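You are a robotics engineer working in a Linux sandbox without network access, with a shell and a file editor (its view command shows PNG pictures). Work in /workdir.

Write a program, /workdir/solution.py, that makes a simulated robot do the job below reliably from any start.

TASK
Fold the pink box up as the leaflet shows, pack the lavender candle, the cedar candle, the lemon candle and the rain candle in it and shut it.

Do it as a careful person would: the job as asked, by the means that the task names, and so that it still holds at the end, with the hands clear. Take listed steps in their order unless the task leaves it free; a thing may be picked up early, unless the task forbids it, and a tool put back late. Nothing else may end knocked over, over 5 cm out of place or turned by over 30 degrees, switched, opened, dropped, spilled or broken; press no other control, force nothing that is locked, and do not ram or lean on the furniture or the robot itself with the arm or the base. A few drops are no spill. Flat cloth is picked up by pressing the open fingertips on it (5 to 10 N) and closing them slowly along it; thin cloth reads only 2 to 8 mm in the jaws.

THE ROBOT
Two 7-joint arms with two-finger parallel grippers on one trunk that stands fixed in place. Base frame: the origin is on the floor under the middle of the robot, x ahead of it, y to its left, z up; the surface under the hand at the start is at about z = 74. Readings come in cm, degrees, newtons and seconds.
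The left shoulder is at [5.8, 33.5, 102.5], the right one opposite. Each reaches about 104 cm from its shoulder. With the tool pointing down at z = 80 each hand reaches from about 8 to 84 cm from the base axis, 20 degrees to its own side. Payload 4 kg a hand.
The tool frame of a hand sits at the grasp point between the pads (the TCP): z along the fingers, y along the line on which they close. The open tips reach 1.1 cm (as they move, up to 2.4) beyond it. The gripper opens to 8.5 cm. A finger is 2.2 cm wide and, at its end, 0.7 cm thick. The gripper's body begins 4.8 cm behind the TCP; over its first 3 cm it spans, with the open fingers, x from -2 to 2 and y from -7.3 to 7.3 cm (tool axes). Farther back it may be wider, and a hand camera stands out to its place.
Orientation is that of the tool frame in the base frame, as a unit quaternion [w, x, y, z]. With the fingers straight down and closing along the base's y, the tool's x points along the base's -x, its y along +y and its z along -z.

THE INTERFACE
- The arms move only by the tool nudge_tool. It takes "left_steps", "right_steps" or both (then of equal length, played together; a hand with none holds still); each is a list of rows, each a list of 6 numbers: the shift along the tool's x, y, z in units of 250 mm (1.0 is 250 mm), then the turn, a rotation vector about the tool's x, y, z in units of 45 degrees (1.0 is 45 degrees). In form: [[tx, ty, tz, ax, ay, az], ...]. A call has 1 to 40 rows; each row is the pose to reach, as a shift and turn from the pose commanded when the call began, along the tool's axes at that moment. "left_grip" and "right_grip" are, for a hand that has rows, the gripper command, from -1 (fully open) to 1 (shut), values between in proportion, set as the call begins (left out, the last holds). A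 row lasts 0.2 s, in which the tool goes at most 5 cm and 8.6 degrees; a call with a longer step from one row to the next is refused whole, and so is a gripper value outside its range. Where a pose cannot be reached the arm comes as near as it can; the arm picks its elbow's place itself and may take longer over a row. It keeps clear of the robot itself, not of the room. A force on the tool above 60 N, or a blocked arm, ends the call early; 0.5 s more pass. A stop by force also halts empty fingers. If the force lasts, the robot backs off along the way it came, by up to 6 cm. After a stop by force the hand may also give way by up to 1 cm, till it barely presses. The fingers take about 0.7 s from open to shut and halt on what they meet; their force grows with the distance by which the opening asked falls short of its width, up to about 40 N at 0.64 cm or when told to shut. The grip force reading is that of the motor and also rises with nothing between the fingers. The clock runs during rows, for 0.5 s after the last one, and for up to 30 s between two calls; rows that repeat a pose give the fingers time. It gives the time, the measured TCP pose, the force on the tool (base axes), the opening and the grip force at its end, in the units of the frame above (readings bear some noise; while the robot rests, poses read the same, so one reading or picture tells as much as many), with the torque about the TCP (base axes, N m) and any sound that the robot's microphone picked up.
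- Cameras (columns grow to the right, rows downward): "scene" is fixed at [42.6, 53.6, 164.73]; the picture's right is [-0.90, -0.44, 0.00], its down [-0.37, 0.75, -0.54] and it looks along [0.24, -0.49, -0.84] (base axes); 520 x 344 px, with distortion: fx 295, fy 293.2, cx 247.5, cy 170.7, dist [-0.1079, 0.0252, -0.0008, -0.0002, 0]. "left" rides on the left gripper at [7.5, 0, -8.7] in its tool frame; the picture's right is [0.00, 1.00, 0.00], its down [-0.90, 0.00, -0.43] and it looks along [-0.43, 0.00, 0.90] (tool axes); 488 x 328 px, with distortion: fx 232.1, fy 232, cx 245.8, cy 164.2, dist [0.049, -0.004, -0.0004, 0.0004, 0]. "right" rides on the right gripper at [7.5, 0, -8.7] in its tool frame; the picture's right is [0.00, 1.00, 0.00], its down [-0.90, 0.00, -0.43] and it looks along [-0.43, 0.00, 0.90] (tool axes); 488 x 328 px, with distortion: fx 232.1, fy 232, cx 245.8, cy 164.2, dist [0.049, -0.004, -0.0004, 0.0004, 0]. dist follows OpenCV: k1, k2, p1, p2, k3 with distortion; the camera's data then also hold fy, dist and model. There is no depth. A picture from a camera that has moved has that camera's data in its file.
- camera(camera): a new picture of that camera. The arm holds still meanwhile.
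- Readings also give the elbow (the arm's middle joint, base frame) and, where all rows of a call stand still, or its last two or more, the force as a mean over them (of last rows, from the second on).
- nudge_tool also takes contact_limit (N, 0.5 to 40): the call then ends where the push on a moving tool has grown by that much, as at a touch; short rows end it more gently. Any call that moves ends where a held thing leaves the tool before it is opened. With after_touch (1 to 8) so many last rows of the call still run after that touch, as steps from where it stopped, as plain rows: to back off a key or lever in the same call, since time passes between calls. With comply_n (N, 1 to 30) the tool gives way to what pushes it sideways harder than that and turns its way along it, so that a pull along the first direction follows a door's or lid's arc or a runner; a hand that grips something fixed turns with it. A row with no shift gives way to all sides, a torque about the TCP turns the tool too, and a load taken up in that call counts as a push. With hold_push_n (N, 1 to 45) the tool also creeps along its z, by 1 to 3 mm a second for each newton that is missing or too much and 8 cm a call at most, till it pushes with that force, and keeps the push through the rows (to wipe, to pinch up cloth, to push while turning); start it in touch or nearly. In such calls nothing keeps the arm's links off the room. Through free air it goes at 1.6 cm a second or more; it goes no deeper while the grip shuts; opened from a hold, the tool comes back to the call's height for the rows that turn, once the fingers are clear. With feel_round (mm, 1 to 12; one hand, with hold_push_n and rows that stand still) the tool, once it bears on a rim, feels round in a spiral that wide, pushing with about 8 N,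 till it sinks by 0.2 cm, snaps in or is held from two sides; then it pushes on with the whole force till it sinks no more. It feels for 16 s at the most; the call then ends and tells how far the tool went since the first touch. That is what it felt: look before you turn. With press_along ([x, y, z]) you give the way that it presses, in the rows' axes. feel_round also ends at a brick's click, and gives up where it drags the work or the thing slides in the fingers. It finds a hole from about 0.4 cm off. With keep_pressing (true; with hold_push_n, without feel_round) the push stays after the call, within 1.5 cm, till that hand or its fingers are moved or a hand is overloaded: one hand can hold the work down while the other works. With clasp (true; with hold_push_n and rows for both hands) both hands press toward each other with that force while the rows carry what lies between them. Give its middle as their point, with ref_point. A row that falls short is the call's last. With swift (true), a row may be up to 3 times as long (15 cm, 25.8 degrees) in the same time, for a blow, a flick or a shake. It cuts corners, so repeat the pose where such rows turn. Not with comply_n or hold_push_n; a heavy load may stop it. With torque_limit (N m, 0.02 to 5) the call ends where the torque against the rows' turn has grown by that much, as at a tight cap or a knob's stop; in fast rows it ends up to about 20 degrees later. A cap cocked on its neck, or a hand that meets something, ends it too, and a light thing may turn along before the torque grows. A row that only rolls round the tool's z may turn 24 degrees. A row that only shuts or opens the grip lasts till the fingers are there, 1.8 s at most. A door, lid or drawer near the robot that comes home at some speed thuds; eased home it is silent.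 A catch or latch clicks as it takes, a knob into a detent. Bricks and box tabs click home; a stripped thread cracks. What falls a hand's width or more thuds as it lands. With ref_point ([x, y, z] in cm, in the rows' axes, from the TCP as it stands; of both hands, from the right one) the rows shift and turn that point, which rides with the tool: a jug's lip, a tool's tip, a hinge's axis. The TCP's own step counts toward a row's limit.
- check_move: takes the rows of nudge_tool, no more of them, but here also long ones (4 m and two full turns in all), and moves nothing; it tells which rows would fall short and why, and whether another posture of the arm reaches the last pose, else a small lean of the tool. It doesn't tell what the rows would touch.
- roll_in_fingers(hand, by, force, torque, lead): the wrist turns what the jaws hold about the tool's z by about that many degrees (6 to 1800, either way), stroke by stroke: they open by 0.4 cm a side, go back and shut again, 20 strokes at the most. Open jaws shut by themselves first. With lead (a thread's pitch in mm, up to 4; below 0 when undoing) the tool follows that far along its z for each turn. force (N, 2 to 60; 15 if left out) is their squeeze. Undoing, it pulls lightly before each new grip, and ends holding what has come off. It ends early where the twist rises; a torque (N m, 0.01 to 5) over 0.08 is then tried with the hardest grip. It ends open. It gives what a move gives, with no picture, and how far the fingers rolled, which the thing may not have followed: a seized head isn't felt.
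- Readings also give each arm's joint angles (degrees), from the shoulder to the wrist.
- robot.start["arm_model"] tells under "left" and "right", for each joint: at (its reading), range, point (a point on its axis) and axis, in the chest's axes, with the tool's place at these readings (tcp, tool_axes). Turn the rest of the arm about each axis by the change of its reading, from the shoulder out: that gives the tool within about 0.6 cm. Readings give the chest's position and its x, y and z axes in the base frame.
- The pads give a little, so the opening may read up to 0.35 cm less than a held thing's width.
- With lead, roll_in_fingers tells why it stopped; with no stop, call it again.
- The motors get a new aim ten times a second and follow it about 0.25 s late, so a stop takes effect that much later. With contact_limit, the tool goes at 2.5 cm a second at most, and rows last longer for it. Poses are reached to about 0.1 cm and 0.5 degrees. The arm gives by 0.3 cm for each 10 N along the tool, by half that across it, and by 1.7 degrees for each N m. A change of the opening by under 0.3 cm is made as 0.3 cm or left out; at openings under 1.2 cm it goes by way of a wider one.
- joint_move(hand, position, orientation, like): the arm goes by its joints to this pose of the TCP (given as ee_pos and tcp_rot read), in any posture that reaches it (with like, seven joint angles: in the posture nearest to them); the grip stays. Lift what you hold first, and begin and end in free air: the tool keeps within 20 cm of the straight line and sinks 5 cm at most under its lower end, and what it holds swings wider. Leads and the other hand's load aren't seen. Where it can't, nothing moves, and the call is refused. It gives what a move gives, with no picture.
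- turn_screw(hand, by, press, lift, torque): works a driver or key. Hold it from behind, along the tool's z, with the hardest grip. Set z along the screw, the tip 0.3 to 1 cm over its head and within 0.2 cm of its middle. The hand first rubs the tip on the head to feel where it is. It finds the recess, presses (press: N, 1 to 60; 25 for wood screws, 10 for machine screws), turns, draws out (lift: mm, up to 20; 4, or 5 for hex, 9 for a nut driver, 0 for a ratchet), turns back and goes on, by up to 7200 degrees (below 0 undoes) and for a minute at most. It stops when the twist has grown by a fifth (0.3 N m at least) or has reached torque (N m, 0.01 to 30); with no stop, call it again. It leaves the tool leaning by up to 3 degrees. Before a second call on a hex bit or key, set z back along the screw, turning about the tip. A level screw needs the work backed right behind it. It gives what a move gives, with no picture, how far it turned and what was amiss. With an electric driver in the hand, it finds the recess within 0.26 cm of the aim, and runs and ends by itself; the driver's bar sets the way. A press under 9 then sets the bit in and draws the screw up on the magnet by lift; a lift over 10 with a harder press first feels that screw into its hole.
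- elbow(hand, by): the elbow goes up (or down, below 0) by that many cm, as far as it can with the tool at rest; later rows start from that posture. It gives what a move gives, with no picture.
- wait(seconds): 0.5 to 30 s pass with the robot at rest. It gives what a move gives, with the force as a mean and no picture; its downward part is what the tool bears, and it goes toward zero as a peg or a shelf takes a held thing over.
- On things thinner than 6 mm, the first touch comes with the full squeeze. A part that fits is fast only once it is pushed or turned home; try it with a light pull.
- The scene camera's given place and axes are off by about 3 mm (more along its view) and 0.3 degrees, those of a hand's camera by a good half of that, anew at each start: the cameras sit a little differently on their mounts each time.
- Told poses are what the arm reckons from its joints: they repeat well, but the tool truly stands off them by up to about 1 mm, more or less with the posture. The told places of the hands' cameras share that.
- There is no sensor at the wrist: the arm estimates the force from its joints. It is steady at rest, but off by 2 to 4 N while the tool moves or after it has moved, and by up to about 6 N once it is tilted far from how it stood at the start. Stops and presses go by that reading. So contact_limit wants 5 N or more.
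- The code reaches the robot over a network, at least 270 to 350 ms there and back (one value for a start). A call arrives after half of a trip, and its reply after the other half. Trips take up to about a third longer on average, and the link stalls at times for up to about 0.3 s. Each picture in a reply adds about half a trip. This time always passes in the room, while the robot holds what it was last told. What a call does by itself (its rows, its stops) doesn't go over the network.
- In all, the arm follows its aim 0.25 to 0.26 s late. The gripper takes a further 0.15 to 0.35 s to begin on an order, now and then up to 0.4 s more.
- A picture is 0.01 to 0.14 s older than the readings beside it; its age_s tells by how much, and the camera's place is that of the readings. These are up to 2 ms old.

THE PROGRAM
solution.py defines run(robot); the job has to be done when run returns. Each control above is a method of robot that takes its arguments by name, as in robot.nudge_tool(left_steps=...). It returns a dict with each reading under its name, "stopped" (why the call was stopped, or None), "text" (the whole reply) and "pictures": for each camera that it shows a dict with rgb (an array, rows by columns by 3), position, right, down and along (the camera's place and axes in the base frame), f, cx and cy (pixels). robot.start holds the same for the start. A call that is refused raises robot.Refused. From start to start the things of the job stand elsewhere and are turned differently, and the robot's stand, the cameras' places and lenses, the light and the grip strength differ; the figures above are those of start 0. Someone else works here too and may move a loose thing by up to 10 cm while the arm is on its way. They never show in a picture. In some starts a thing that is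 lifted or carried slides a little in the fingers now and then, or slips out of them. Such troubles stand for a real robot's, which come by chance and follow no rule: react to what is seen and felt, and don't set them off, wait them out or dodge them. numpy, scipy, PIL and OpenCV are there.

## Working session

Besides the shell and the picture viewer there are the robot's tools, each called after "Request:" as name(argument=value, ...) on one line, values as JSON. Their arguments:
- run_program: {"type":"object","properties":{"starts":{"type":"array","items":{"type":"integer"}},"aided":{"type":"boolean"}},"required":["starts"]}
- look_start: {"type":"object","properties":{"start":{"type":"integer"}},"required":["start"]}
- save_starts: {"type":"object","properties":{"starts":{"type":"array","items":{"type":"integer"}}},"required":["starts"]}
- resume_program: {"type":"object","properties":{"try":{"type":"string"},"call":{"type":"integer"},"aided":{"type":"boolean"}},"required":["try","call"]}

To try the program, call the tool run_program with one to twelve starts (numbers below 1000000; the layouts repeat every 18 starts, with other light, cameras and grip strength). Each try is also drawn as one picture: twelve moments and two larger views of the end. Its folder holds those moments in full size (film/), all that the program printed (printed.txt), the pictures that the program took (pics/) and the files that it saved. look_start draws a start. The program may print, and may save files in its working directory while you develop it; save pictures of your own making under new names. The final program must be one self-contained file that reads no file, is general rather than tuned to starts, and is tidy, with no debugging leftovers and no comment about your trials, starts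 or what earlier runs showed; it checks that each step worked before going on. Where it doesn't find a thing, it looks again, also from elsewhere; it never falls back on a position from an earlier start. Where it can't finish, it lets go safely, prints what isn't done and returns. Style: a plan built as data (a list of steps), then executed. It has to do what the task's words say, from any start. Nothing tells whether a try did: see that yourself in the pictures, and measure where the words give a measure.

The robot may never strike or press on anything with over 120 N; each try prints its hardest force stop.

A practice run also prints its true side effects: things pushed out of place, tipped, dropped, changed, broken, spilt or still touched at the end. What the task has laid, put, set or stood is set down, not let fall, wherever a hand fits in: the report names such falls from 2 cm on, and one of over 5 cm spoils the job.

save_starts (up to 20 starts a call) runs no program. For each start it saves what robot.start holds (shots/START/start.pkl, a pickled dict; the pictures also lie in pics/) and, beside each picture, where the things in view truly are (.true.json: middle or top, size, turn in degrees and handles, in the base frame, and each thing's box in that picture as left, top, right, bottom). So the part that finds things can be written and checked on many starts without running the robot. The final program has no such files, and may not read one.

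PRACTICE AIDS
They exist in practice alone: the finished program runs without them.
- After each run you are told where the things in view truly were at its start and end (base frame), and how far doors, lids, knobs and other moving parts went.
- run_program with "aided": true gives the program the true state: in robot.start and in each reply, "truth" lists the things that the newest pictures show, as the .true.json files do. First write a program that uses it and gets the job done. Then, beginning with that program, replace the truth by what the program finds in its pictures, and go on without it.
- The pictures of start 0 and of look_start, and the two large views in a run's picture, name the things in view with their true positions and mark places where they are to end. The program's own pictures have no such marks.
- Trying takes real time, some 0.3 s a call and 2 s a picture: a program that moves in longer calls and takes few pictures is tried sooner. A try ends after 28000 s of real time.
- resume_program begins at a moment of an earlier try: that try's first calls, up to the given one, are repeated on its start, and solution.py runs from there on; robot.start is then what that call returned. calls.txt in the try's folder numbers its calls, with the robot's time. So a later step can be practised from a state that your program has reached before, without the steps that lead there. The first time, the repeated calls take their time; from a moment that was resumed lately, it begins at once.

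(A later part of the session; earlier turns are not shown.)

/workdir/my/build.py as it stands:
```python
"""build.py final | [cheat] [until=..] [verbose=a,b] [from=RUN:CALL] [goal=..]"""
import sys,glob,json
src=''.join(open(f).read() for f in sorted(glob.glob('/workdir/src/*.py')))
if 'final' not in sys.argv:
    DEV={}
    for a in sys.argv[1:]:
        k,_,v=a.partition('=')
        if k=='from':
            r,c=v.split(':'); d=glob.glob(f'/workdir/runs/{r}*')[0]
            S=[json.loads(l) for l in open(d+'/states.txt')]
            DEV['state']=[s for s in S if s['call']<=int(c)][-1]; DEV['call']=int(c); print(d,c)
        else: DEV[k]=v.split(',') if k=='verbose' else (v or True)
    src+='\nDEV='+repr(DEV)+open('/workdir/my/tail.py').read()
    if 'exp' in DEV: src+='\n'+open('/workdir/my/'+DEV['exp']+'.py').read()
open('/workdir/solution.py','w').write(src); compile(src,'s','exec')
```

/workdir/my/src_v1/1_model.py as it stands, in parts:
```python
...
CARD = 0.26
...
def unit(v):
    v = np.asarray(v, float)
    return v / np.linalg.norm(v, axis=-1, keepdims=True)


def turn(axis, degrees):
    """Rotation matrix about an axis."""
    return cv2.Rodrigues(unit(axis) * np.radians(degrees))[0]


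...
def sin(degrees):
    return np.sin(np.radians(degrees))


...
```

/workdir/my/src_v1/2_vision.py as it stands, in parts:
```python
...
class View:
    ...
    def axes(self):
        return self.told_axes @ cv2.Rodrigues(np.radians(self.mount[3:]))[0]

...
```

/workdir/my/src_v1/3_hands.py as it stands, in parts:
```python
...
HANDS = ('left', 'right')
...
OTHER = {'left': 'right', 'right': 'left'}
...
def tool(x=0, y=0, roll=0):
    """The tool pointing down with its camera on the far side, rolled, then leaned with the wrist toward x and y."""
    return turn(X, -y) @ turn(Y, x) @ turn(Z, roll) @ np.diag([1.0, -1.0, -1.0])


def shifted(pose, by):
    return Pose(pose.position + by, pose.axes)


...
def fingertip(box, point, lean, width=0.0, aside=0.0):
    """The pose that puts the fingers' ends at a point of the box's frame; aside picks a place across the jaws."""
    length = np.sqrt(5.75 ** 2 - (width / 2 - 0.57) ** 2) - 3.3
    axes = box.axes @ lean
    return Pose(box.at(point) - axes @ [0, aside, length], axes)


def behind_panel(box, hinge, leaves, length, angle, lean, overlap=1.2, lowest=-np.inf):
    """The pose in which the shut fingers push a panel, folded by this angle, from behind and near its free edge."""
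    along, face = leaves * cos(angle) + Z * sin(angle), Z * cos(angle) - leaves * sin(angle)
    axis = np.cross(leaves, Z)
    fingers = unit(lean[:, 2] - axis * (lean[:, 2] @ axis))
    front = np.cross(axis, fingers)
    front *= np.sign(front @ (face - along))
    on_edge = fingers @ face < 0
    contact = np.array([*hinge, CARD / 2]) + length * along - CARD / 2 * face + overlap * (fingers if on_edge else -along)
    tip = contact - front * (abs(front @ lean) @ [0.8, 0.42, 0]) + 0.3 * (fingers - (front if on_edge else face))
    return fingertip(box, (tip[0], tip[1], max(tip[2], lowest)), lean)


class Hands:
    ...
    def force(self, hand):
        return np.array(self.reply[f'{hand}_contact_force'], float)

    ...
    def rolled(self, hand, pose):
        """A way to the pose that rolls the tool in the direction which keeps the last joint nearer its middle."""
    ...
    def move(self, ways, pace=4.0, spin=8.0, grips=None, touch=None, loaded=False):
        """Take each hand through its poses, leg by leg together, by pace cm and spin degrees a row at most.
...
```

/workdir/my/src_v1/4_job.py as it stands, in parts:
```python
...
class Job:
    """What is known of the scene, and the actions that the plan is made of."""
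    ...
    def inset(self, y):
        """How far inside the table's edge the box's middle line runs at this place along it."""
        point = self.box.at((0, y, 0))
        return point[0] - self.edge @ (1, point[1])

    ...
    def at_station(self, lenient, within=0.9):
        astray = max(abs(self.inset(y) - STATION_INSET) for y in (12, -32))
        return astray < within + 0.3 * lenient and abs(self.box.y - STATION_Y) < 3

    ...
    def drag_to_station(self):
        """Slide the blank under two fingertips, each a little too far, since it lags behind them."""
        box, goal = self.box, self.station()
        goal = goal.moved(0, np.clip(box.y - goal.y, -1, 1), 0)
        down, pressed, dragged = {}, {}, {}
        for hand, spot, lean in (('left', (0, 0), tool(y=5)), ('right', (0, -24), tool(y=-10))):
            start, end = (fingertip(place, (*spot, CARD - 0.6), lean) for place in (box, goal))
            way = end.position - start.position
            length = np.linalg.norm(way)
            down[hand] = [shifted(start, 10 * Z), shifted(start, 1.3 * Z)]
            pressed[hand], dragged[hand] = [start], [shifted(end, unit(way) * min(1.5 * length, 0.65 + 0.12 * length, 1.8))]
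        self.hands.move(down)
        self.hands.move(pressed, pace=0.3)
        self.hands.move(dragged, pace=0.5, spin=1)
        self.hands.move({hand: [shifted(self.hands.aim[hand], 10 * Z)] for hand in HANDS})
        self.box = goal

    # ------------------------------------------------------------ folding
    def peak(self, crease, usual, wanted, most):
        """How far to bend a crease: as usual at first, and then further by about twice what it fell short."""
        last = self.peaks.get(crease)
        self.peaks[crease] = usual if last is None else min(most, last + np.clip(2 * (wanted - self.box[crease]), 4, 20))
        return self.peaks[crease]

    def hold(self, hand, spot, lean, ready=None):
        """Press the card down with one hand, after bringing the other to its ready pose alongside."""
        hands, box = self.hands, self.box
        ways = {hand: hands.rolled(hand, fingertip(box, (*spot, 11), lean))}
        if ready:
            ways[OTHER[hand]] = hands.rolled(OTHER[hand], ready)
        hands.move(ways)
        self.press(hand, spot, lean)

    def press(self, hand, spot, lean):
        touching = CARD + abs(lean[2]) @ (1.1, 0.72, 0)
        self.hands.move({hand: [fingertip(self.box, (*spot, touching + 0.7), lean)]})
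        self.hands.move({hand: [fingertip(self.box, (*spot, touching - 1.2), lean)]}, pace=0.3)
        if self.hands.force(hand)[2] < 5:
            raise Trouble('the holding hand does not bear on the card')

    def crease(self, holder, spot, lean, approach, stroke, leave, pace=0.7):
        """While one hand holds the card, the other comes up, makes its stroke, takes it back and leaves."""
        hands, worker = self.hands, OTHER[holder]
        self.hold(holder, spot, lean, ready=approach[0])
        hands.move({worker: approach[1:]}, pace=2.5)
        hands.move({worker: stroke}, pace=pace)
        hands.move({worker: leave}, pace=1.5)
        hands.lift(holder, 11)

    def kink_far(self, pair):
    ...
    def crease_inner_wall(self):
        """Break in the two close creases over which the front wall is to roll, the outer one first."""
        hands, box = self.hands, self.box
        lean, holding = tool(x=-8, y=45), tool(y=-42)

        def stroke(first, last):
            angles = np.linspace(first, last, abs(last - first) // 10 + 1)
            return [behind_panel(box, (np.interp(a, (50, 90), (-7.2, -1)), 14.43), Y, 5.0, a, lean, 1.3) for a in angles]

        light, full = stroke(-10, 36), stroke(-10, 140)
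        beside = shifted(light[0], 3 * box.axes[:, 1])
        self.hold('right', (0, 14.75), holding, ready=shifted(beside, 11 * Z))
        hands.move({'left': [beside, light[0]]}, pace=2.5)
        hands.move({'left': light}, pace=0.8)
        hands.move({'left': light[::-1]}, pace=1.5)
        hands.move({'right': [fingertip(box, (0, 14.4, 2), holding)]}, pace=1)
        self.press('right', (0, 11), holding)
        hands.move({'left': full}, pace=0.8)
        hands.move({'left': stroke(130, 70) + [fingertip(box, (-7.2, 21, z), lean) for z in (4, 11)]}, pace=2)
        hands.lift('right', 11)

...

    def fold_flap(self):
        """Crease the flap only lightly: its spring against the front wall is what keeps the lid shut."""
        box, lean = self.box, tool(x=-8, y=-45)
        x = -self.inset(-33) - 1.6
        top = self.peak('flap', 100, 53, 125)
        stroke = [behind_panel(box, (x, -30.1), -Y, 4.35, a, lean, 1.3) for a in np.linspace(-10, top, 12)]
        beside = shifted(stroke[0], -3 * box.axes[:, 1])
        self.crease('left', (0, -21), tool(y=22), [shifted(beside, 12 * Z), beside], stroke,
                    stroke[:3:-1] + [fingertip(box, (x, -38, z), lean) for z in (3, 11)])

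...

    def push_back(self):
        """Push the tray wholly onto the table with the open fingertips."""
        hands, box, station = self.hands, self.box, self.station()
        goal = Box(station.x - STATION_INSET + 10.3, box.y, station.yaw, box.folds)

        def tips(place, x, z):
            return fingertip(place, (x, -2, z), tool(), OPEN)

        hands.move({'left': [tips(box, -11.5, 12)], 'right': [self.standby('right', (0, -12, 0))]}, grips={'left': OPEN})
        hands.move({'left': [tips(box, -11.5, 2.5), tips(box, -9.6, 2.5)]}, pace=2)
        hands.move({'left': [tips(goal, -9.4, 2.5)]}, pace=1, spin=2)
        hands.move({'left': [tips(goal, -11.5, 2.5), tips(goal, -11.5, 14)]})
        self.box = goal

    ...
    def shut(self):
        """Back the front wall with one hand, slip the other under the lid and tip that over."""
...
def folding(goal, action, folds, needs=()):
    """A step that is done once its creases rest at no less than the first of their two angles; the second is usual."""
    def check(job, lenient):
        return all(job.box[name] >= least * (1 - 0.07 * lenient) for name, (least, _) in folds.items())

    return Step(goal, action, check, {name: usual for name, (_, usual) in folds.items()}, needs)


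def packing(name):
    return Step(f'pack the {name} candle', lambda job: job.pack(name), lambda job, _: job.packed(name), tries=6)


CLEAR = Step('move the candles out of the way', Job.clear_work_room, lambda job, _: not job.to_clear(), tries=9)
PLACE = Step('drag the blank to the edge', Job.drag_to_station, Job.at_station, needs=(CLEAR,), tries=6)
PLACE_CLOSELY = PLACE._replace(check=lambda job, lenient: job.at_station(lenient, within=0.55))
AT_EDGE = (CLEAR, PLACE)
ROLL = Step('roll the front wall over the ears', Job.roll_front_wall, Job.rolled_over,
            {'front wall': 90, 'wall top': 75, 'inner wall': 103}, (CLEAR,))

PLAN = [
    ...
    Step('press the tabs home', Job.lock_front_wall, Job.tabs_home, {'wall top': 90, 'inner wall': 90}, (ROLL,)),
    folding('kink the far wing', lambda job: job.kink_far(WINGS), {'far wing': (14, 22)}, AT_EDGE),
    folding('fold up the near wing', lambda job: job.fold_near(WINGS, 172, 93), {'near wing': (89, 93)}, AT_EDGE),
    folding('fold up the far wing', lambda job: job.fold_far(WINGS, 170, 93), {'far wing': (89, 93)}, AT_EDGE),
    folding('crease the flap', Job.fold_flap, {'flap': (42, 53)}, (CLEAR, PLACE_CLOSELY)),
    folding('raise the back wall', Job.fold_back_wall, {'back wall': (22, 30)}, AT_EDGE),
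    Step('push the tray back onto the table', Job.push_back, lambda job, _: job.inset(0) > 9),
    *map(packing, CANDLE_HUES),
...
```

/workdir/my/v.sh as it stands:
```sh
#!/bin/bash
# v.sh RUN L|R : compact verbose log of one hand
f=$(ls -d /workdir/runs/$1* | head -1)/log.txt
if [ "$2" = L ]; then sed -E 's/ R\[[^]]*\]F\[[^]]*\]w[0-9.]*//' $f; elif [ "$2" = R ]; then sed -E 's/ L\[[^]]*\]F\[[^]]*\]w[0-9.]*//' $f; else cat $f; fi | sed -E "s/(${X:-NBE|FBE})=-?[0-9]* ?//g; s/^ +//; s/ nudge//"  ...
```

```bash
cd /workdir; python3 - <<'E'
p='src/4_job.py'; s=open(p).read()
def rep(a,b):
    global s
    assert s.count(a)==1,a
    s=s.replace(a,b)
rep('''        down, pressed, dragged = {}, {}, {}
        for hand, spot, lean in (('left', (0, 0), tool(y=5)), ('right', (0, -24), tool(y=-10))):
            start, end = (fingertip(place, (*spot, CARD - 0.6), lean) for place in (box, goal))
            way = end.position - start.position
            length = np.linalg.norm(way)
            down[hand] = [shifted(start, 10 * Z), shifted(start, 1.3 * Z)]
            pressed[hand], dragged[hand] = [start], [shifted(end, unit(way) * min(1.5 * length, 0.65 + 0.12 * length, 1.8))]
        self.hands.move(down)
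        self.hands.move(pressed, pace=0.3)
        self.hands.move(dragged, pace=0.5, spin=1)
        self.hands.move({hand: [shifted(self.hands.aim[hand], 10 * Z)] for hand in HANDS})
        self.box = goal
''','''        down, pressed, dragged, up = {}, {}, {}, {}
        for hand, spot, lean in (('left', (0, 0), tool(y=5)), ('right', (0, -24), tool(y=-10))):
            start, end = (fingertip(place, (*spot, CARD - 0.6), lean) for place in (box, goal))
            way = end.position - start.position
            length = np.linalg.norm(way)
            beyond = unit(way) * min(1.5 * length, 0.65 + 0.12 * length, 1.8)
            down[hand], pressed[hand], dragged[hand] = descent(box, spot, lean), [start], [shifted(end, beyond)]
            up[hand] = [shifted(pose, beyond) for pose in descent(goal, spot, lean)[::-1]]
        self.hands.move(down, pace=2.5)
        self.hands.move(pressed, pace=0.3)
        self.hands.move(dragged, pace=0.5, spin=1)
        self.hands.move(up, pace=2.5)
        self.box = goal
''')
rep('''        hands, box = self.hands, self.box
        ways = {hand: hands.rolled(hand, fingertip(box, (*spot, 11), lean))}
        if ready:
            ways[OTHER[hand]] = hands.rolled(OTHER[hand], ready)
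        hands.move(ways)
        self.press(hand, spot, lean)

    def press(self, hand, spot, lean):
        touching = CARD + abs(lean[2]) @ (1.1, 0.72, 0)
        self.hands.move({hand: [fingertip(self.box, (*spot, touching + 0.7), lean)]})
        self.hands.move({hand: [fingertip(self.box, (*spot, touching - 1.2), lean)]}, pace=0.3)
        if self.hands.force(hand)[2] < 5:
''','''        hands, way = self.hands, descent(self.box, spot, lean)
        hands.move({hand: hands.rolled(hand, way[0]), OTHER[hand]: hands.rolled(OTHER[hand], ready)})
        hands.move({hand: way[1:]}, pace=2.5)
        self.press(hand)

    def press(self, hand):
        """From just over the card, bear on it."""
        self.hands.move({hand: [shifted(self.hands.aim[hand], -1.9 * Z)]}, pace=0.3)
        if self.hands.force(hand)[2] < 5:
''')
rep("def hold(self, hand, spot, lean, ready=None):","def hold(self, hand, spot, lean, ready):")
rep('''        self.hold(holder, spot, lean, ready=approach[0])
        hands.move({worker: approach[1:]}, pace=2.5)
        hands.move({worker: stroke}, pace=pace)
        hands.move({worker: leave}, pace=1.5)
        hands.lift(holder, 11)
''','''        over_lid = 20 * sin(self.box['back wall']) * Z
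        self.hold(holder, spot, lean, ready=shifted(approach[0], over_lid))
        hands.move({worker: approach}, pace=2.5)
        hands.move({worker: stroke}, pace=pace)
        hands.move({worker: leave}, pace=1.5)
        hands.move({holder: descent(self.box, spot, lean)[::-1], worker: [shifted(leave[-1], over_lid)]}, pace=2.5)
''')
rep('''        hands.move({'right': [fingertip(box, (0, 14.4, 2), holding)]}, pace=1)
        self.press('right', (0, 11), holding)
''','''        hands.move({'right': [fingertip(box, (0, 14.4, 2), holding), descent(box, (0, 11), holding)[-1]]}, pace=1)
        self.press('right')
''')
a=s.index("    def fold_flap(self):"); b=s.index("    def push_back(self):")
s=s[:a]+'''    def flap_corner(self):
        """The place across the box, beyond the table's edge, at which a finger gets under the flap."""
        return -self.inset(-33) - 1.6

    def fold_back_wall(self):
        """Lift the lid by the flap's overhanging corner, go in under it and push the back wall upright."""
        box, x = self.box, self.flap_corner()
        lift = [behind_panel(box, (np.interp(a, (8, 30), (x, 0)), -8.65), -Y, 25.8, a,
                             tool(x=np.interp(a, (8, 30), (-8, 0)), y=np.interp(a, (8, 40), (-45, -70))), 2.0)
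                for a in np.linspace(-2, 48, 11)]
        angles = np.linspace(55, self.peak('back wall', 90, 30, 100), 6)
        push = [behind_panel(box, (0, -8.65), -Y, 5.15, a, tool(y=-62)) for a in angles]
        beside, behind = shifted(lift[0], -4 * box.axes[:, 1]), shifted(push[0], box.axes @ (0, -2, 0.7))
        self.crease('left', (0, -2), tool(y=12), [shifted(beside, 12 * Z), beside], lift + [behind] + push,
                    [behind, fingertip(box, (0, -36, 4), tool(y=-62)), fingertip(box, (0, -38, 18), tool(y=-40))], pace=1)

    def fold_flap(self):
        """Crease the flap only lightly: its spring against the front wall is what keeps the lid shut."""
        box, x, lean = self.box, self.flap_corner(), tool(x=-8, y=-45)
        top = self.peak('flap', 100, 53, 125)
        stroke = [behind_panel(box, (x, -30.1), -Y, 4.35, a, lean, 1.3) for a in np.linspace(-10, top, 12)]
        beside = shifted(stroke[0], -3 * box.axes[:, 1])
        self.crease('left', (0, -21), tool(y=22), [shifted(beside, 12 * Z), beside], stroke,
                    stroke[:3:-1] + [fingertip(box, (x, -38, z), lean) for z in (3, 11)])

'''+s[b:]
rep("""    folding('raise the back wall', Job.fold_back_wall, {'back wall': (22, 30)}, AT_EDGE),
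""","")
rep("""    folding('kink the far wing',""","""    folding('raise the back wall', Job.fold_back_wall, {'back wall': (22, 30), 'lid': (-90, 0)}, (CLEAR, PLACE_CLOSELY)),
    folding('kink the far wing',""")
rep("tries=6)\n\n\nCLEAR","tries=9)\n\n\nCLEAR")
open(p,'w').write(s)
p='src/3_hands.py'; s=open(p).read()
rep('''def behind_panel(''','''def descent(box, spot, lean):
    """Poses from high over a spot of the card to just over it; a spot on the raised lid is swung down to the table."""
    reach = max(0, -8.65 - spot[1])
    rise = box['back wall'] + box['lid'] if reach else 0
    low = CARD + abs(lean[2]) @ (1.1, 0.72, 0) + 0.7
    return [fingertip(box, np.array([spot[0], spot[1] + reach, 0]) + turn(X, -angle) @ (0, -reach, height), lean)
            for angle, height in ((rise, 11), (rise, low), (rise / 2, low), (0, low))]


def behind_panel(''')
open(p,'w').write(s)
E
python3 my/build.py from=047_start34:211 goal="raise the back" verbose=back,wing,flap,drag until="push the tray"
```

```text
/workdir/runs/047_start34 211
```

Request:
resume_program(try="047_start34", call=211, aided=true)

```text
start 34: the program ran to its end; ended at 708 s after 90 calls; force stops 0; side effects: none; picture: runs/048_start34/film.png
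truly, at the start (base frame, cm): pink box middle [66.1, 13.6, 74.1], turned -177.0 degrees; lavender candle middle [81.4, 42.0, 75.7], turned 92.0 degrees; pink box inside top [66.1, 13.5, 74.3], turned -177.0 degrees; cedar candle middle [62.0, 43.9, 75.7], turned 72.0 degrees; lemon candle middle [54.4, -34.5, 75.7], turned 10.0 degrees; rain candle middle [64.7, -28.7, 75.7], turned -15.0 degrees; pink box right lid wing middle [57.4, -9.0, 74.1], turned to 0.0 degrees (shut 90.0, open 0.0); pink box lid middle [67.1, -8.3, 74.1], turned to 0.0 degrees (shut 90.0, open 0.0); pink box right back ear middle [55.9, 2.0, 74.1], turned to 0.0 degrees (shut 90.0, open 0.0); pink box lid flap middle [67.5, -18.5, 74.1], turned to 0.0 degrees (shut 90.0, open 0.0); pink box right front ear middle [54.9, 24.4, 74.1], turned to -0.0 degrees (shut 90.0, open 0.0); pink box back wall middle [66.6, 2.4, 74.1], turned to -0.0 degrees (shut 90.0, open 0.0); pink box right side middle [55.4, 13.1, 74.1], turned to -0.0 degrees (shut 90.0, open 0.0); pink box inner wall middle [65.3, 30.6, 74.1], turned to -0.0 degrees (shut 90.0, open 0.0); pink box wall top middle [65.5, 27.7, 74.1], turned to -0.0 degrees (shut 90.0, open 0.0); pink box left lid wing middle [76.8, -8.2, 74.1], turned to 0.0 degrees (shut 90.0, open 0.0)
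truly, at the end (base frame, cm): pink box middle [59.1, 0.0, 74.1], turned 179.0 degrees; lavender candle middle [81.4, 42.0, 75.7], turned 92.0 degrees; pink box inside top [59.0, -0.1, 74.3], turned 179.0 degrees; cedar candle middle [62.0, 43.9, 75.7], turned 72.0 degrees; rain candle middle [64.9, -42.5, 75.7], turned -15.0 degrees; pink box wall top middle [59.3, 8.4, 79.3], turned to 84.8 degrees (shut 90.0, open 0.0); pink box right lid wing middle [50.7, -21.6, 77.6], turned to 87.8 degrees (shut 90.0, open 0.0); pink box left front ear middle [64.5, 8.2, 76.8], turned to 89.6 degrees (shut 90.0, open 0.0); pink box inner wall middle [59.3, 8.0, 76.8], turned to 94.4 degrees (shut 90.0, open 0.0); pink box front wall middle [59.3, 8.7, 76.7], turned to 89.5 degrees (shut 90.0, open 0.0); pink box lid flap middle [58.3, -30.8, 78.6], turned to 55.9 degrees (shut 90.0, open 0.0); pink box lid middle [58.5, -21.8, 75.6], turned to 5.0 degrees (shut 90.0, open 0.0); pink box right front ear middle [54.0, 8.5, 76.7], turned to 89.6 degrees (shut 90.0, open 0.0); pink box left lid wing middle [66.2, -22.0, 77.6], turned to 90.7 degrees (shut 90.0, open 0.0); pink box left side middle [67.2, -0.2, 76.7], turned to 88.9 degrees (shut 90.0, open 0.0); pink box right back ear middle [53.5, -8.2, 76.7], turned to 88.1 degrees (shut 90.0, open 0.0)
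truly, parts that move: pink box right lid wing turns from 90 (shut) to 0 (open) degrees: 0 at the start, 0 to 167.4 on the way, 87.8 at the end; pink box lid turns from 90 (shut) to 0 (open) degrees: 0 at the start, -0.2 to 26.4 on the way, 5 at the end; pink box right back ear turns from 90 (shut) to 0 (open) degrees: 0 at the start, -72.2 to 167 on the way, 88.1 at the end; pink box lid flap turns from 90 (shut) to 0 (open) degrees: 0 at the start, 0 to 110.7 on the way, 55.9 at the end; pink box right front ear turns from 90 (shut) to 0 (open) degrees: -0 at the start, -72.3 to 167 on the way, 89.6 at the end; pink box back wall turns from 90 (shut) to 0 (open) degrees: -0 at the start, -0.1 to 90.5 on the way, 3.1 at the end; pink box right side turns from 90 (shut) to 0 (open) degrees: -0 at the start, -0 to 159.4 on the way, 89.2 at the end; pink box inner wall turns from 90 (shut) to 0 (open) degrees: -0 at the start, -0 to 109.3 on the way, 94.4 at the end
until reached 301
```

```bash
cd /workdir; X='NBE|FBE|NFE|FFE|WT|IW|FW|NS|FS' W=190 my/v.sh 048 | head -100
```

```text
== 213 drag the blank to the edge
214 L[0.0 0.3 3.5]F[0.0 -0.3 1.1]w0.0 R[-0.1 -24.4 3.5]F[-0.8 0.6 1.3]w0.0 E6 (52.8 0.8 -1.2) 
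215 L[-0.0 0.3 2.7]F[-1.6 0.2 10.7]w0.0 R[-0.1 -24.3 2.7]F[-2.8 -1.0 11.8]w0.0 E6 (52.8 0.8 -1.2) 
216 L[-0.8 0.3 2.7]F[5.3 -1.8 6.5]w0.0 R[-0.1 -24.3 2.7]F[0.1 0.2 11.9]w0.0 E6 (52.8 0.8 -1.0) 
217 L[-1.2 0.3 13.4]F[-0.5 0.9 -0.4]w0.0 R[-0.0 -24.4 13.4]F[1.7 -0.3 -2.6]w0.0 E8 (52.7 0.8 -1.2) 
218 L[3.4 8.2 23.0]F[-0.3 -0.3 -0.1]w0.0 R[-3.1 -20.0 23.0]F[0.9 -1.3 -1.8]w0.0 E15 (52.7 0.8 -1.2) 
#220 t480 look x1 r0.93 cpu0.4 E15 F11/12 (52.7 0.9 -1.1) in 4.5/3.6 err(-0.05 0.09 0.0) /85 /94 /90 /90 
== 220 drag the blank to the edge
221 L[-0.1 0.4 3.5]F[0.4 0.0 1.2]w0.0 R[-0.1 -24.4 3.5]F[-0.1 0.2 -2.5]w0.0 E6 (52.7 0.8 -1.2) 
222 L[-0.0 0.4 2.7]F[-2.2 0.8 8.8]w0.0 R[-0.2 -24.2 2.7]F[-3.5 -0.5 10.1]w0.0 E6 (52.7 0.8 -1.0) 
223 L[-0.6 0.3 2.7]F[3.7 0.2 7.5]w0.0 R[-0.2 -24.3 2.7]F[-4.6 1.3 13.2]w0.0 E6 (52.6 0.8 -0.5) 
224 L[-1.1 0.4 13.5]F[-1.0 -1.5 0.9]w0.0 R[-0.1 -24.3 13.4]F[1.6 -0.3 -2.2]w0.0 E8 (52.6 0.7 -0.5) 
225 L[3.5 8.2 23.1]F[-1.4 -1.0 1.2]w0.0 R[-3.2 -19.9 23.0]F[-0.1 0.5 -1.7]w0.0 E15 (52.6 0.7 -0.7) 
#227 t493 look x1 r0.90 cpu0.4 E15 F9/14 (52.6 0.8 -0.6) in 4.3/3.8 err(-0.06 0.11 0.0) /85 /94 /90 /90 
== 227 raise the back wall
228 L[-0.1 -1.3 13.5]F[-0.2 0.2 -0.1]w0.0 R[-5.8 -39.0 10.7]F[0.6 0.3 0.7]w0.0 E10 (52.6 0.7 -0.7) 
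229 L[-0.0 -1.3 3.6]F[-0.7 -0.4 0.0]w0.0 R[-5.8 -38.9 10.7]F[-1.2 -0.3 1.2]w0.0 E8 (52.6 0.7 -0.7) 
230 L[-0.0 -1.3 2.6]F[-5.7 2.7 16.6]w0.0 R[-5.8 -38.9 10.7]F[-1.2 -0.3 1.3]w0.0 E8 (52.6 0.7 -0.7) 
231 L[0.0 -1.3 2.6]F[-5.6 2.6 16.8]w0.0 R[-5.8 -39.0 -1.3]F[-0.6 -1.0 0.8]w0.0 E8 (52.6 0.7 -0.7) 
232 L[0.0 -1.3 2.6]F[-4.9 2.2 16.7]w0.0 R[-0.2 -22.4 12.6]F[-0.5 -2.7 2.2]w0.0 E8 (52.7 0.7 -0.7) BW=29 LID=26 
233 L[-0.0 -1.4 2.6]F[-4.3 2.4 17.1]w0.0 R[-0.3 -11.0 5.3]F[-1.2 -8.5 -1.2]w0.0 E8 (52.7 0.7 -0.3) BW=90 LID=13 
234 L[0.0 -1.4 2.6]F[-3.5 1.4 16.0]w0.0 R[-0.4 -39.5 19.9]F[1.8 1.8 -0.4]w0.0 E8 (52.7 0.7 -0.3) BW=33 
235 L[-0.1 -1.3 13.5]F[-1.3 -1.2 -0.5]w0.0 R[-0.3 -39.5 19.9]F[2.7 1.4 -0.7]w0.0 E10 (52.7 0.7 -0.3) BW=33 
236 L[3.9 8.2 23.1]F[-0.6 -2.3 -0.8]w0.0 R[-2.9 -20.0 23.0]F[-0.4 0.4 -2.2]w0.0 E15 (52.7 0.7 -0.3) LID=11 
#238 t530 look x1 r0.88 cpu2.5 E15 F18/9 (52.6 0.8 -0.3) in 4.3/4.0 err(-0.05 0.11 0.0) /85 /94 BW=32/33 LID=13/11 /90 /90 
== 238 kink the far wing
239 L[-18.5 -20.4 21.5]F[1.1 0.0 1.4]w0.0 R[10.3 -13.0 21.2]F[-1.0 0.0 0.1]w0.0 E9 (52.7 0.7 -0.3) BW=33 LID=11 
240 L[-18.5 -19.6 21.5]F[1.1 0.1 1.5]w0.0 R[10.3 -24.5 3.6]F[-0.8 -0.2 0.3]w0.0 E9 (52.8 -0.2 -0.7) BW=25 LID=4 
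241 L[-18.4 -19.3 21.5]F[1.1 0.1 1.4]w0.0 R[10.4 -24.0 2.6]F[-3.8 -1.4 14.1]w0.0 E9 (52.7 -0.6 -1.1) BW=25 LID=4 
242 L[-13.7 -19.2 -0.1]F[0.8 1.9 1.1]w0.0 R[10.5 -24.0 2.6]F[-3.9 -1.3 14.7]w0.0 E-3 (52.7 -0.6 -1.1) BW=25 LID=4 
243 L[-11.3 -19.2 17.2]F[-1.9 1.0 1.3]w0.0 R[1.5 -23.8 2.7]F[-1.9 -0.7 15.4]w0.0 E7 (62.2 -0.9 -2.0) BW=28 FG=60 LID=5 NG=3 
244 L[-21.0 -19.1 8.0]F[0.5 1.8 0.7]w0.0 R[7.9 -23.8 2.6]F[-2.4 -1.0 14.4]w0.0 E2 (55.3 -0.8 -1.0) BW=28 FG=19 LID=5 
245 L[-21.0 -19.1 10.8]F[1.0 1.0 1.5]w0.0 R[7.9 -23.8 2.6]F[-2.5 -1.0 14.4]w0.0 E4 (55.3 -0.8 -1.0) BW=28 FG=19 LID=5 
246 L[-18.7 -20.3 21.4]F[0.7 1.0 0.4]w0.0 R[10.3 -13.0 21.2]F[-0.1 0.0 -2.1]w0.0 E10 (52.6 0.7 -0.0) BW=26 FG=22 LID=7 
247 L[4.1 8.1 26.6]F[-0.2 -0.8 -0.5]w0.0 R[-3.1 -19.8 26.5]F[-1.0 -1.6 -0.6]w0.0 E29 (52.6 0.7 0.6) FG=22 LID=7 
#249 t574 look x1 r0.88 cpu0.5 E29 F3/16 (52.6 0.8 0.4) in 4.1/4.4 err(-0.03 0.12 -0.1) /85 /94 BW=26/26 LID=8/7 /90 FG=24/22 
== 249 fold up the near wing
250 L[-16.8 -20.7 18.9]F[-0.2 0.8 1.4]w0.0 R[2.4 -19.0 21.7]F[0.8 -0.2 -1.9]w0.0 E8 (52.6 0.7 0.5) BW=26 FG=22 LID=7 
251 L[-16.9 -19.9 18.9]F[0.8 1.4 1.1]w0.0 R[2.4 -27.4 3.4]F[2.6 -0.7 -1.5]w0.0 E8 (52.7 -0.3 0.4) BW=26 FG=22 LID=5 
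252 L[-17.0 -19.5 18.9]F[0.8 1.5 1.1]w0.0 R[2.2 -27.2 2.5]F[-1.8 -0.8 18.6]w0.0 E8 (52.6 -0.6 0.7) BW=26 FG=22 LID=4 
253 L[-17.1 -19.6 -0.7]F[1.5 1.6 0.8]w0.0 R[2.2 -27.2 2.5]F[-1.6 -0.8 18.9]w0.0 E-4 (52.6 -0.6 0.7) BW=26 FG=22 LID=4 
254 L[-4.2 -19.7 3.5]F[-1.5 -2.7 3.6]w0.0 R[2.5 -27.1 2.5]F[0.0 0.4 16.7]w0.0 E12 (53.0 -0.5 -0.4) BW=26 FG=22 LID=4 NG=167 
255 L[-14.4 -19.9 13.1]F[0.5 0.6 0.7]w0.0 R[2.5 -27.1 2.5]F[0.3 0.5 16.5]w0.0 E7 (53.0 -0.5 -0.4) BW=26 FG=22 LID=4 NG=88 
256 L[-14.5 -21.1 21.8]F[0.0 0.6 0.6]w0.0 R[2.2 -19.1 21.7]F[2.0 -1.3 -0.6]w0.0 E11 (53.0 0.7 -0.1) BW=25 FG=22 LID=6 NG=88 
257 L[3.6 8.0 23.0]F[0.1 -1.4 1.1]w0.0 R[-3.5 -20.0 23.0]F[-1.0 0.3 -1.9]w0.0 E31 (53.0 0.7 0.0) FG=22 LID=6 NG=88 
#259 t607 look x1 r0.90 cpu0.6 E31 F5/19 (53.0 0.8 -0.1) in 4.6/4.5 err(-0.05 0.09 -0.1) /85 NG=89/88 /90 /90 
== 259 fold up the far wing
260 L[-1.6 -10.0 16.9]F[-0.8 -0.7 0.0]w0.0 R[14.5 -25.8 20.7]F[1.3 -1.7 -2.0]w0.0 E27 (53.0 0.7 0.0) BW=25 FG=22 LID=6 NG=88 
261 L[-1.5 -16.7 3.5]F[-1.1 -0.2 0.2]w0.0 R[14.7 -24.9 20.7]F[0.6 -0.9 -1.8]w0.0 E19 (53.1 -0.1 -0.7) BW=24 FG=22 LID=6 NG=88 
262 L[-1.5 -16.2 2.5]F[-5.4 3.8 13.3]w0.0 R[14.7 -24.4 20.7]F[0.6 -1.0 -1.9]w0.0 E19 (53.1 -0.5 -0.7) BW=24 FG=22 LID=4 NG=88 
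263 L[-1.5 -16.2 2.5]F[-5.3 3.9 13.4]w0.0 R[14.7 -24.5 2.6]F[0.5 -1.5 -1.9]w0.0 E19 (53.1 -0.5 -0.7) BW=24 FG=22 LID=4 NG=88 
264 L[-1.5 -16.3 2.5]F[-5.5 2.7 13.5]w0.0 R[4.1 -24.6 3.2]F[2.1 0.0 2.1]w0.0 E19 (53.1 -0.5 -0.7) BW=24 FG=172 LID=4 NG=88 
265 L[-1.5 -16.3 2.5]F[-5.5 2.5 13.3]w0.0 R[12.7 -24.4 12.3]F[2.2 -0.1 -2.5]w0.0 E19 (53.1 -0.5 -0.7) BW=24 FG=91 LID=4 NG=88 
266 L[-1.6 -9.9 16.8]F[-0.7 -0.8 0.3]w0.0 R[12.6 -25.6 20.3]F[1.8 0.2 0.2]w0.0 E27 (53.1 0.6 -0.3) BW=24 FG=91 LID=7 NG=88 
267 L[3.7 8.2 23.0]F[-1.6 -1.0 0.7]w0.0 R[-2.8 -19.8 22.9]F[-0.9 0.7 -1.1]w0.0 E31 (53.1 0.6 -0.9) FG=91 LID=7 NG=88 
#269 t636 look x1 r0.92 cpu0.5 E31 F15/3 (53.1 0.7 -0.8) in 4.9/4.2 err(-0.04 0.14 0.1) /85 /90 FG=92/91 
== 269 drag the blank to the edge
270 L[-0.1 0.4 3.5]F[0.4 -0.5 1.9]w0.0 R[-0.0 -24.3 3.4]F[0.5 -0.5 0.5]w0.0 E21 (53.2 0.5 -1.0) FG=91 LID=4 NG=88 
271 L[-0.1 0.4 2.7]F[-2.8 1.2 10.9]w0.0 R[0.0 -24.2 2.7]F[-3.2 -3.1 13.7]w0.0 E21 (53.2 0.6 -1.0) FG=91 NG=88 
272 L[-0.4 0.4 2.7]F[3.1 -0.9 7.8]w0.0 R[-0.1 -24.3 2.7]F[4.3 -2.8 10.0]w0.0 E21 (52.2 0.5 -0.1) FG=91 NG=88 
273 L[-0.7 0.5 13.5]F[-0.3 0.5 -0.2]w0.0 R[-0.3 -16.3 19.7]F[-0.5 0.7 -2.5]w0.0 E24 (52.1 0.5 -1.0) 
274 L[3.9 8.4 23.1]F[-1.5 -1.3 -0.3]w0.0 R[-2.6 -19.8 23.0]F[1.8 0.4 -1.4]w0.0 E31 (52.1 0.5 -1.0) FG=91 LID=4 NG=88 
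#276 t650 look x1 r0.92 cpu0.4 E31 F11/14 (52.1 0.6 -1.0) in 3.9/3.0 err(-0.09 0.10 -0.0) /85 BW=2/1 LID=3/4 /90 /90 
== 276 drag the blank to the edge
277 L[-0.1 0.3 3.5]F[-0.4 -1.4 0.1]w0.0 R[-0.1 -24.3 3.4]F[0.3 -0.8 -0.5]w0.0 E21 (52.1 0.5 -1.0) FG=91 LID=3 NG=88 
278 L[-0.0 0.4 2.7]F[-3.3 1.7 9.9]w0.0 R[-0.1 -24.4 2.7]F[-1.5 -1.0 12.8]w0.0 E21 (52.1 0.5 -1.0) FG=91 NG=88 
279 L[-0.0 0.4 2.7]F[-3.1 0.6 9.0]w0.0 R[0.1 -24.4 2.7]F[-7.8 0.0 14.9]w0.0 E21 (52.5 0.5 0.4) FG=91 NG=88 
280 L[-0.0 0.3 13.5]F[-0.8 -1.0 0.0]w0.0 R[0.3 -23.4 14.7]F[-0.6 0.5 -3.0]w0.0 E23 (52.4 0.5 0.3) FG=91 LID=3 NG=88 
281 L[3.9 8.2 23.1]F[0.5 -1.8 0.2]w0.0 R[-3.4 -19.9 22.9]F[0.2 0.4 -1.9]w0.0 E31 (52.4 0.5 0.3) FG=91 LID=3 NG=88 
#283 t663 look x1 r0.92 cpu0.4 E31 F11/17 (52.4 0.8 0.5) in 3.9/4.3 err(-0.02 0.29 0.2) /85 NG=92/88 /90 
== 283 crease the flap
284 L[-0.0 -18.8 14.3]F[-1.9 -0.6 0.2]w0.0 R[-6.1 -38.1 12.1]F[0.4 -1.5 0.4]w0.0 E17 (52.4 0.5 0.3) FG=91 LID=3 NG=88 
285 L[0.0 -19.7 3.5]F[-0.2 -0.9 -1.3]w0.0 R[-6.1 -38.1 12.1]F[0.2 -1.9 0.6]w0.0 E15 (52.4 0.5 0.3) FG=91 LID=3 NG=88 
286 L[-0.1 -19.8 2.6]F[-3.3 3.4 11.8]w0.0 R[-6.4 -38.0 12.1]F[0.1 -1.9 0.5]w0.0 E15 (52.5 0.4 0.7) FG=91 NG=88 
287 L[-0.1 -19.8 2.6]F[-4.1 3.2 12.4]w0.0 R[-6.4 -38.2 -0.6]F[0.6 0.4 -1.6]w0.0 E15 (52.5 0.4 0.7) FG=91 NG=88 
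288 L[-0.0 -19.8 2.5]F[-2.5 2.3 11.6]w0.0 R[-6.5 -30.8 5.1]F[-0.5 -5.1 -1.2]w0.0 E15 (52.5 0.4 0.8) FG=91 FLAP=111 NG=88 
289 L[-0.0 -19.8 2.5]F[-2.4 2.3 11.6]w0.0 R[-6.5 -39.3 12.8]F[-0.1 -0.2 -1.0]w0.0 E15 (52.5 0.4 0.8) FG=91 FLAP=56 NG=88 
290 L[-0.2 -18.7 14.3]F[-1.3 -1.1 -1.6]w0.0 R[-6.4 -39.4 13.5]F[1.4 -0.6 -1.4]w0.0 E17 (52.5 0.4 0.7) FG=91 LID=4 FLAP=56 NG=88 
291 L[4.1 8.3 23.1]F[0.0 -0.9 0.7]w0.0 R[-3.4 -19.7 23.0]F[-0.1 0.0 -0.5]w0.0 E31 (52.5 0.4 0.9) FG=91 LID=4 FLAP=56 NG=88 
#293 t691 look x1 r0.92 cpu0.5 E31 F13/5 (52.4 0.5 0.7) in 3.9/4.4 err(-0.06 0.07 -0.1) /85 FLAP=59/56 /90 /88 /90 /87 
== 293 push the tray back onto the table
294 L[-11.6 -1.8 13.2]F[1.1 -1.0 0.8]w8.5 R[-3.5 -31.9 23.0]F[-0.5 0.9 -1.5]w0.0 E20 (52.5 0.4 0.9) FLAP=56 
295 L[-9.7 -1.8 3.6]F[-0.6 -0.8 1.0]w8.5 R[-3.5 -31.9 23.0]F[0.2 1.5 -1.4]w0.0 E17 (52.5 0.4 0.9) 
296 L[-9.6 -1.7 3.7]F[0.8 -1.1 -0.9]w8.5 R[-8.8 -31.8 23.0]F[0.1 1.6 -1.2]w0.0 E18 (59.1 0.0 -1.5) BW=3 
297 L[-11.8 -1.8 15.2]F[0.0 -1.2 1.0]w8.5 R[-8.8 -31.8 23.0]F[-0.7 0.8 -1.4]w0.0 E21 (59.1 0.0 -1.5) BW=3 FLAP=56 NG=88 
298 L[3.5 8.5 23.0]F[0.5 -1.9 -0.3]w8.5 R[-2.8 -19.7 23.0]F[-2.6 0.6 0.2]w0.0 E29 (59.1 0.0 -1.5) FG=91 LID=5 FLAP=56 NG=88 
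299 L[3.5 8.5 23.0]F[0.5 -2.0 -0.4]w0.0 R[-2.8 -19.7 23.0]F[-2.6 0.7 0.1]w0.0 E29 (59.1 0.0 -1.5) FG=91 LID=5 FLAP=56 NG=88 
#301 t707 look x1 r0.89 cpu0.4 E29 F2/3 (59.0 0.1 -1.6) in 10.9/9.7 err(-0.04 0.07 -0.0) /85 NG=86/88 /90 /90 
until reached 301
```

View /workdir/runs/048_start34/film.png

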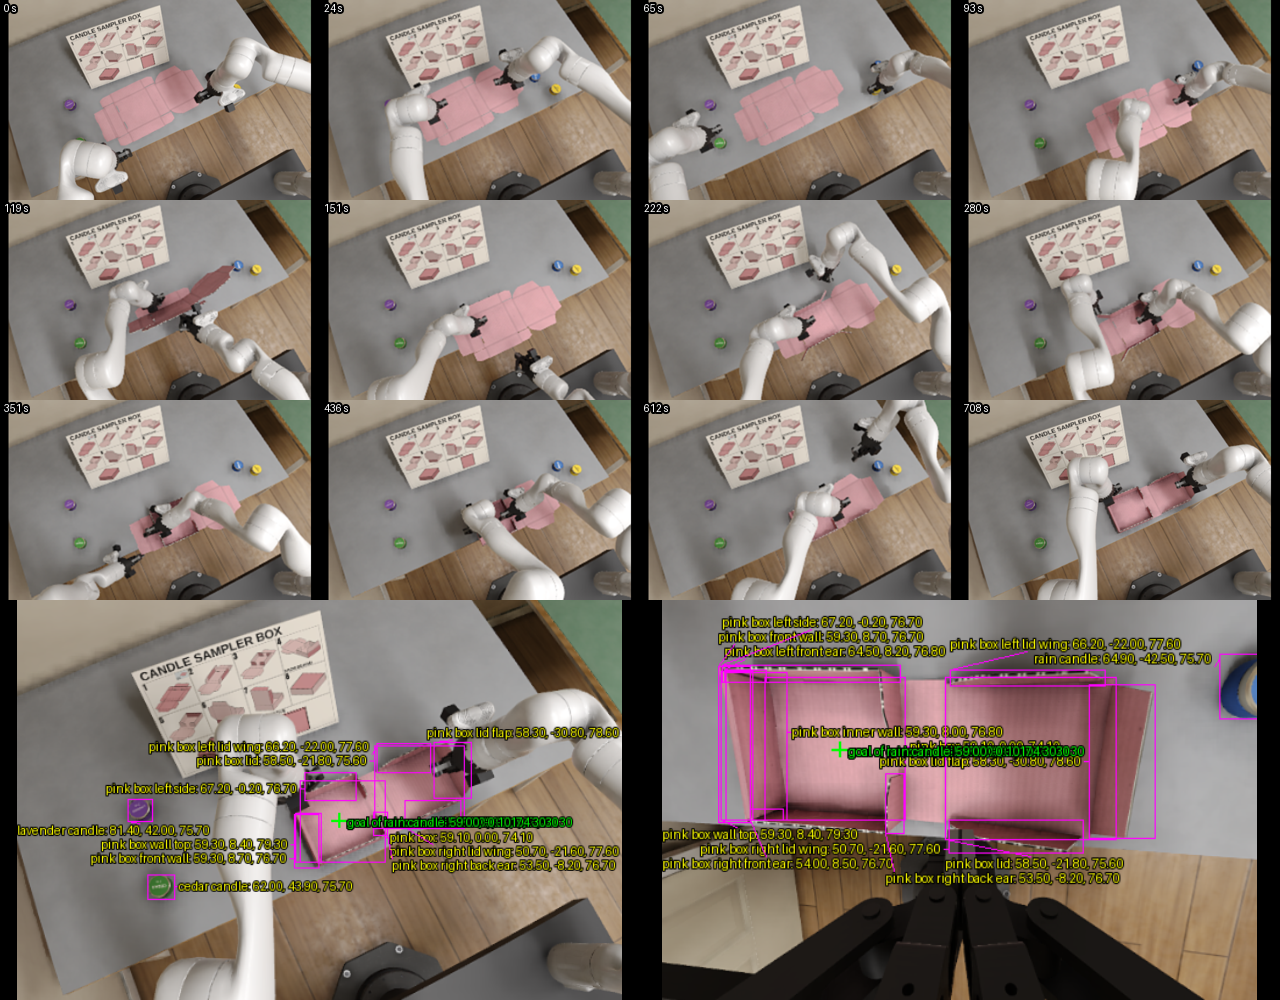

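```bash
cd /workdir; python3 - <<'E'
p='src/4_job.py'; s=open(p).read()
def rep(a,b):
    global s
    assert s.count(a)==1,a
    s=s.replace(a,b)
rep('''        """Slide the blank under two fingertips, each a little too far, since it lags behind them."""
''','''        """Slide the blank under two fingertips, each a little too far, since it lags behind them.

        Once the back wall is raised both press on the lid, for one on either side of its crease would flatten that again.
        """
''')
rep('''        for hand, spot, lean in (('left', (0, 0), tool(y=5)), ('right', (0, -24), tool(y=-10))):
            start, end''','''        places = ((-17, 28), (-27.5, -20)) if box['back wall'] > 18 else ((0, 5), (-24, -10))
        for hand, (y, tilt) in zip(HANDS, places):
            spot, lean = (0, y), tool(y=tilt)
            start, end''')
a=s.index("    def flap_corner(self):"); b=s.index("    def push_back(self):")
s=s[:a]+'''    def fold_back_wall(self):
        """Lift the lid by the flap's overhanging corner, go in under it and push the back wall upright."""
        box, corner = self.box, -self.inset(-33) - 1.6
        lift = [behind_panel(box, (np.interp(a, (8, 30), (corner, 0)), -8.65), -Y, 25.8, a,
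                             tool(x=np.interp(a, (8, 30), (-8, 0)), y=np.interp(a, (8, 40), (-45, -70))), 2.0)
                for a in np.linspace(-2, 48, 11)]
        push = [behind_panel(box, (0, -8.65), -Y, 5.15, a, tool(y=-62)) for a in np.linspace(55, 90, 6)]
        beside, behind = shifted(lift[0], -4 * box.axes[:, 1]), shifted(push[0], box.axes @ (0, -2, 0.7))
        self.crease('left', (0, -2), tool(y=12), [shifted(beside, 12 * Z), beside], lift + [behind] + push,
                    [behind, fingertip(box, (0, -36, 4), tool(y=-62)), fingertip(box, (0, -38, 18), tool(y=-40))], pace=1)

    def fold_flap(self):
        """Press the lid down onto a waiting finger and crease the flap only lightly: its spring keeps the lid shut."""
        hands, box = self.hands, self.box
        lean, spot, holding = tool(y=-45), (0, -21), tool(y=22)
        angles = np.linspace(max(25, box['flap'] - 10), self.peak('flap', 100, 53, 125), 9)
        stroke = [behind_panel(box, (0, -30.1), -Y, 4.35, a, lean, 1.3, lowest=1.0) for a in angles]
        away = [fingertip(box, (0, -39, z), lean) for z in (3, 20)]
        hands.move({'right': away[::-1]})
        self.hold('left', spot, holding, ready=stroke[0])
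        hands.move({'right': stroke}, pace=0.7)
        hands.move({'right': stroke[:1:-1] + away}, pace=1.5)
        hands.move({'left': descent(box, spot, holding)[::-1]}, pace=2.5)

'''+s[b:]
rep("""PLACE_CLOSELY = PLACE._replace(check=lambda job, lenient: job.at_station(lenient, within=0.55))
AT_EDGE = (CLEAR, PLACE)
""","""AT_EDGE = (CLEAR, PLACE)
NEAR_EDGE = (CLEAR, PLACE._replace(check=lambda job, lenient: job.at_station(lenient, within=2.0)))
FLAP_OVER_EDGE = (CLEAR, PLACE._replace(check=lambda job, lenient: job.at_station(lenient) and job.inset(-33) < 4.35 + 0.3 * lenient))
""")
rep("'lid': (-90, 0)}, (CLEAR, PLACE_CLOSELY))","'lid': (-90, 11)}, FLAP_OVER_EDGE)")
rep("{'far wing': (14, 22)}, AT_EDGE","{'far wing': (14, 22)}, NEAR_EDGE")
rep("{'near wing': (89, 93)}, AT_EDGE","{'near wing': (89, 93)}, NEAR_EDGE")
rep("{'far wing': (89, 93)}, AT_EDGE","{'far wing': (89, 93)}, NEAR_EDGE")
rep("{'flap': (42, 53)}, (CLEAR, PLACE_CLOSELY))","{'flap': (42, 53)}, NEAR_EDGE)")
open(p,'w').write(s)
E
python3 my/build.py from=047_start34:211 goal="raise the back" verbose=flap,drag,shut
```

```text
/workdir/runs/047_start34 211
```

Request:
resume_program(try="047_start34", call=211, aided=true)

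```text
start 34: the program ran to its end; ended at 947 s after 197 calls; force stops 0; side effects: none; picture: runs/049_start34/film.png
truly, at the start (base frame, cm): pink box middle [66.1, 13.6, 74.1], turned -177.0 degrees; lavender candle middle [81.4, 42.0, 75.7], turned 92.0 degrees; pink box inside top [66.1, 13.5, 74.3], turned -177.0 degrees; cedar candle middle [62.0, 43.9, 75.7], turned 72.0 degrees; lemon candle middle [54.4, -34.5, 75.7], turned 10.0 degrees; rain candle middle [64.7, -28.7, 75.7], turned -15.0 degrees; pink box right lid wing middle [57.4, -9.0, 74.1], turned to 0.0 degrees (shut 90.0, open 0.0); pink box lid middle [67.1, -8.3, 74.1], turned to 0.0 degrees (shut 90.0, open 0.0); pink box right back ear middle [55.9, 2.0, 74.1], turned to 0.0 degrees (shut 90.0, open 0.0); pink box lid flap middle [67.5, -18.5, 74.1], turned to 0.0 degrees (shut 90.0, open 0.0); pink box right front ear middle [54.9, 24.4, 74.1], turned to -0.0 degrees (shut 90.0, open 0.0); pink box back wall middle [66.6, 2.4, 74.1], turned to -0.0 degrees (shut 90.0, open 0.0); pink box right side middle [55.4, 13.1, 74.1], turned to -0.0 degrees (shut 90.0, open 0.0); pink box inner wall middle [65.3, 30.6, 74.1], turned to -0.0 degrees (shut 90.0, open 0.0); pink box wall top middle [65.5, 27.7, 74.1], turned to -0.0 degrees (shut 90.0, open 0.0); pink box left lid wing middle [76.8, -8.2, 74.1], turned to 0.0 degrees (shut 90.0, open 0.0)
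truly, at the end (base frame, cm): pink box middle [59.3, 0.8, 74.1], turned 176.0 degrees; pink box wall top middle [59.9, 9.1, 79.3], turned to 84.8 degrees (shut 90.0, open 0.0); pink box lid flap middle [59.9, 8.4, 77.3], turned to 88.9 degrees (shut 90.0, open 0.0); pink box lid middle [59.3, 0.2, 79.3], turned to 90.9 degrees (shut 90.0, open 0.0); pink box inner wall middle [59.9, 8.8, 76.8], turned to 94.4 degrees (shut 90.0, open 0.0); pink box front wall middle [59.9, 9.5, 76.7], turned to 89.5 degrees (shut 90.0, open 0.0); pink box left lid wing middle [67.0, 0.0, 77.4], turned to 91.0 degrees (shut 90.0, open 0.0); pink box left side middle [67.5, 0.3, 76.7], turned to 89.2 degrees (shut 90.0, open 0.0); pink box back wall middle [58.8, -7.9, 76.7], turned to 88.4 degrees (shut 90.0, open 0.0); pink box right lid wing middle [51.8, 1.0, 77.4], turned to 95.4 degrees (shut 90.0, open 0.0); pink box left back ear middle [64.1, -7.9, 76.7], turned to 89.5 degrees (shut 90.0, open 0.0); pink box right side middle [51.2, 1.3, 76.7], turned to 89.2 degrees (shut 90.0, open 0.0); leaflet middle [93.5, 8.2, 87.3], turned -94.0 degrees
truly, parts that move: pink box right lid wing turns from 90 (shut) to 0 (open) degrees: 0 at the start, 0 to 172 on the way, 95.4 at the end; pink box lid turns from 90 (shut) to 0 (open) degrees: 0 at the start, 0 to 90.9 on the way, 90.9 at the end; pink box right back ear turns from 90 (shut) to 0 (open) degrees: 0 at the start, 0 to 90.2 on the way, 89.5 at the end; pink box lid flap turns from 90 (shut) to 0 (open) degrees: 0 at the start, 0 to 109.9 on the way, 88.9 at the end; pink box right front ear turns from 90 (shut) to 0 (open) degrees: -0 at the start, -0 to 89.6 on the way, 89.6 at the end; pink box back wall turns from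 90 (shut) to 0 (open) degrees: -0 at the start, -0 to 90.5 on the way, 88.4 at the end; pink box right side turns from 90 (shut) to 0 (open) degrees: -0 at the start, -0 to 89.2 on the way, 89.2 at the end; pink box inner wall turns from 90 (shut) to 0 (open) degrees: -0 at the start, -0 to 94.4 on the way, 94.4 at the end
The box is folded, packed and shut. 408 945.8
```

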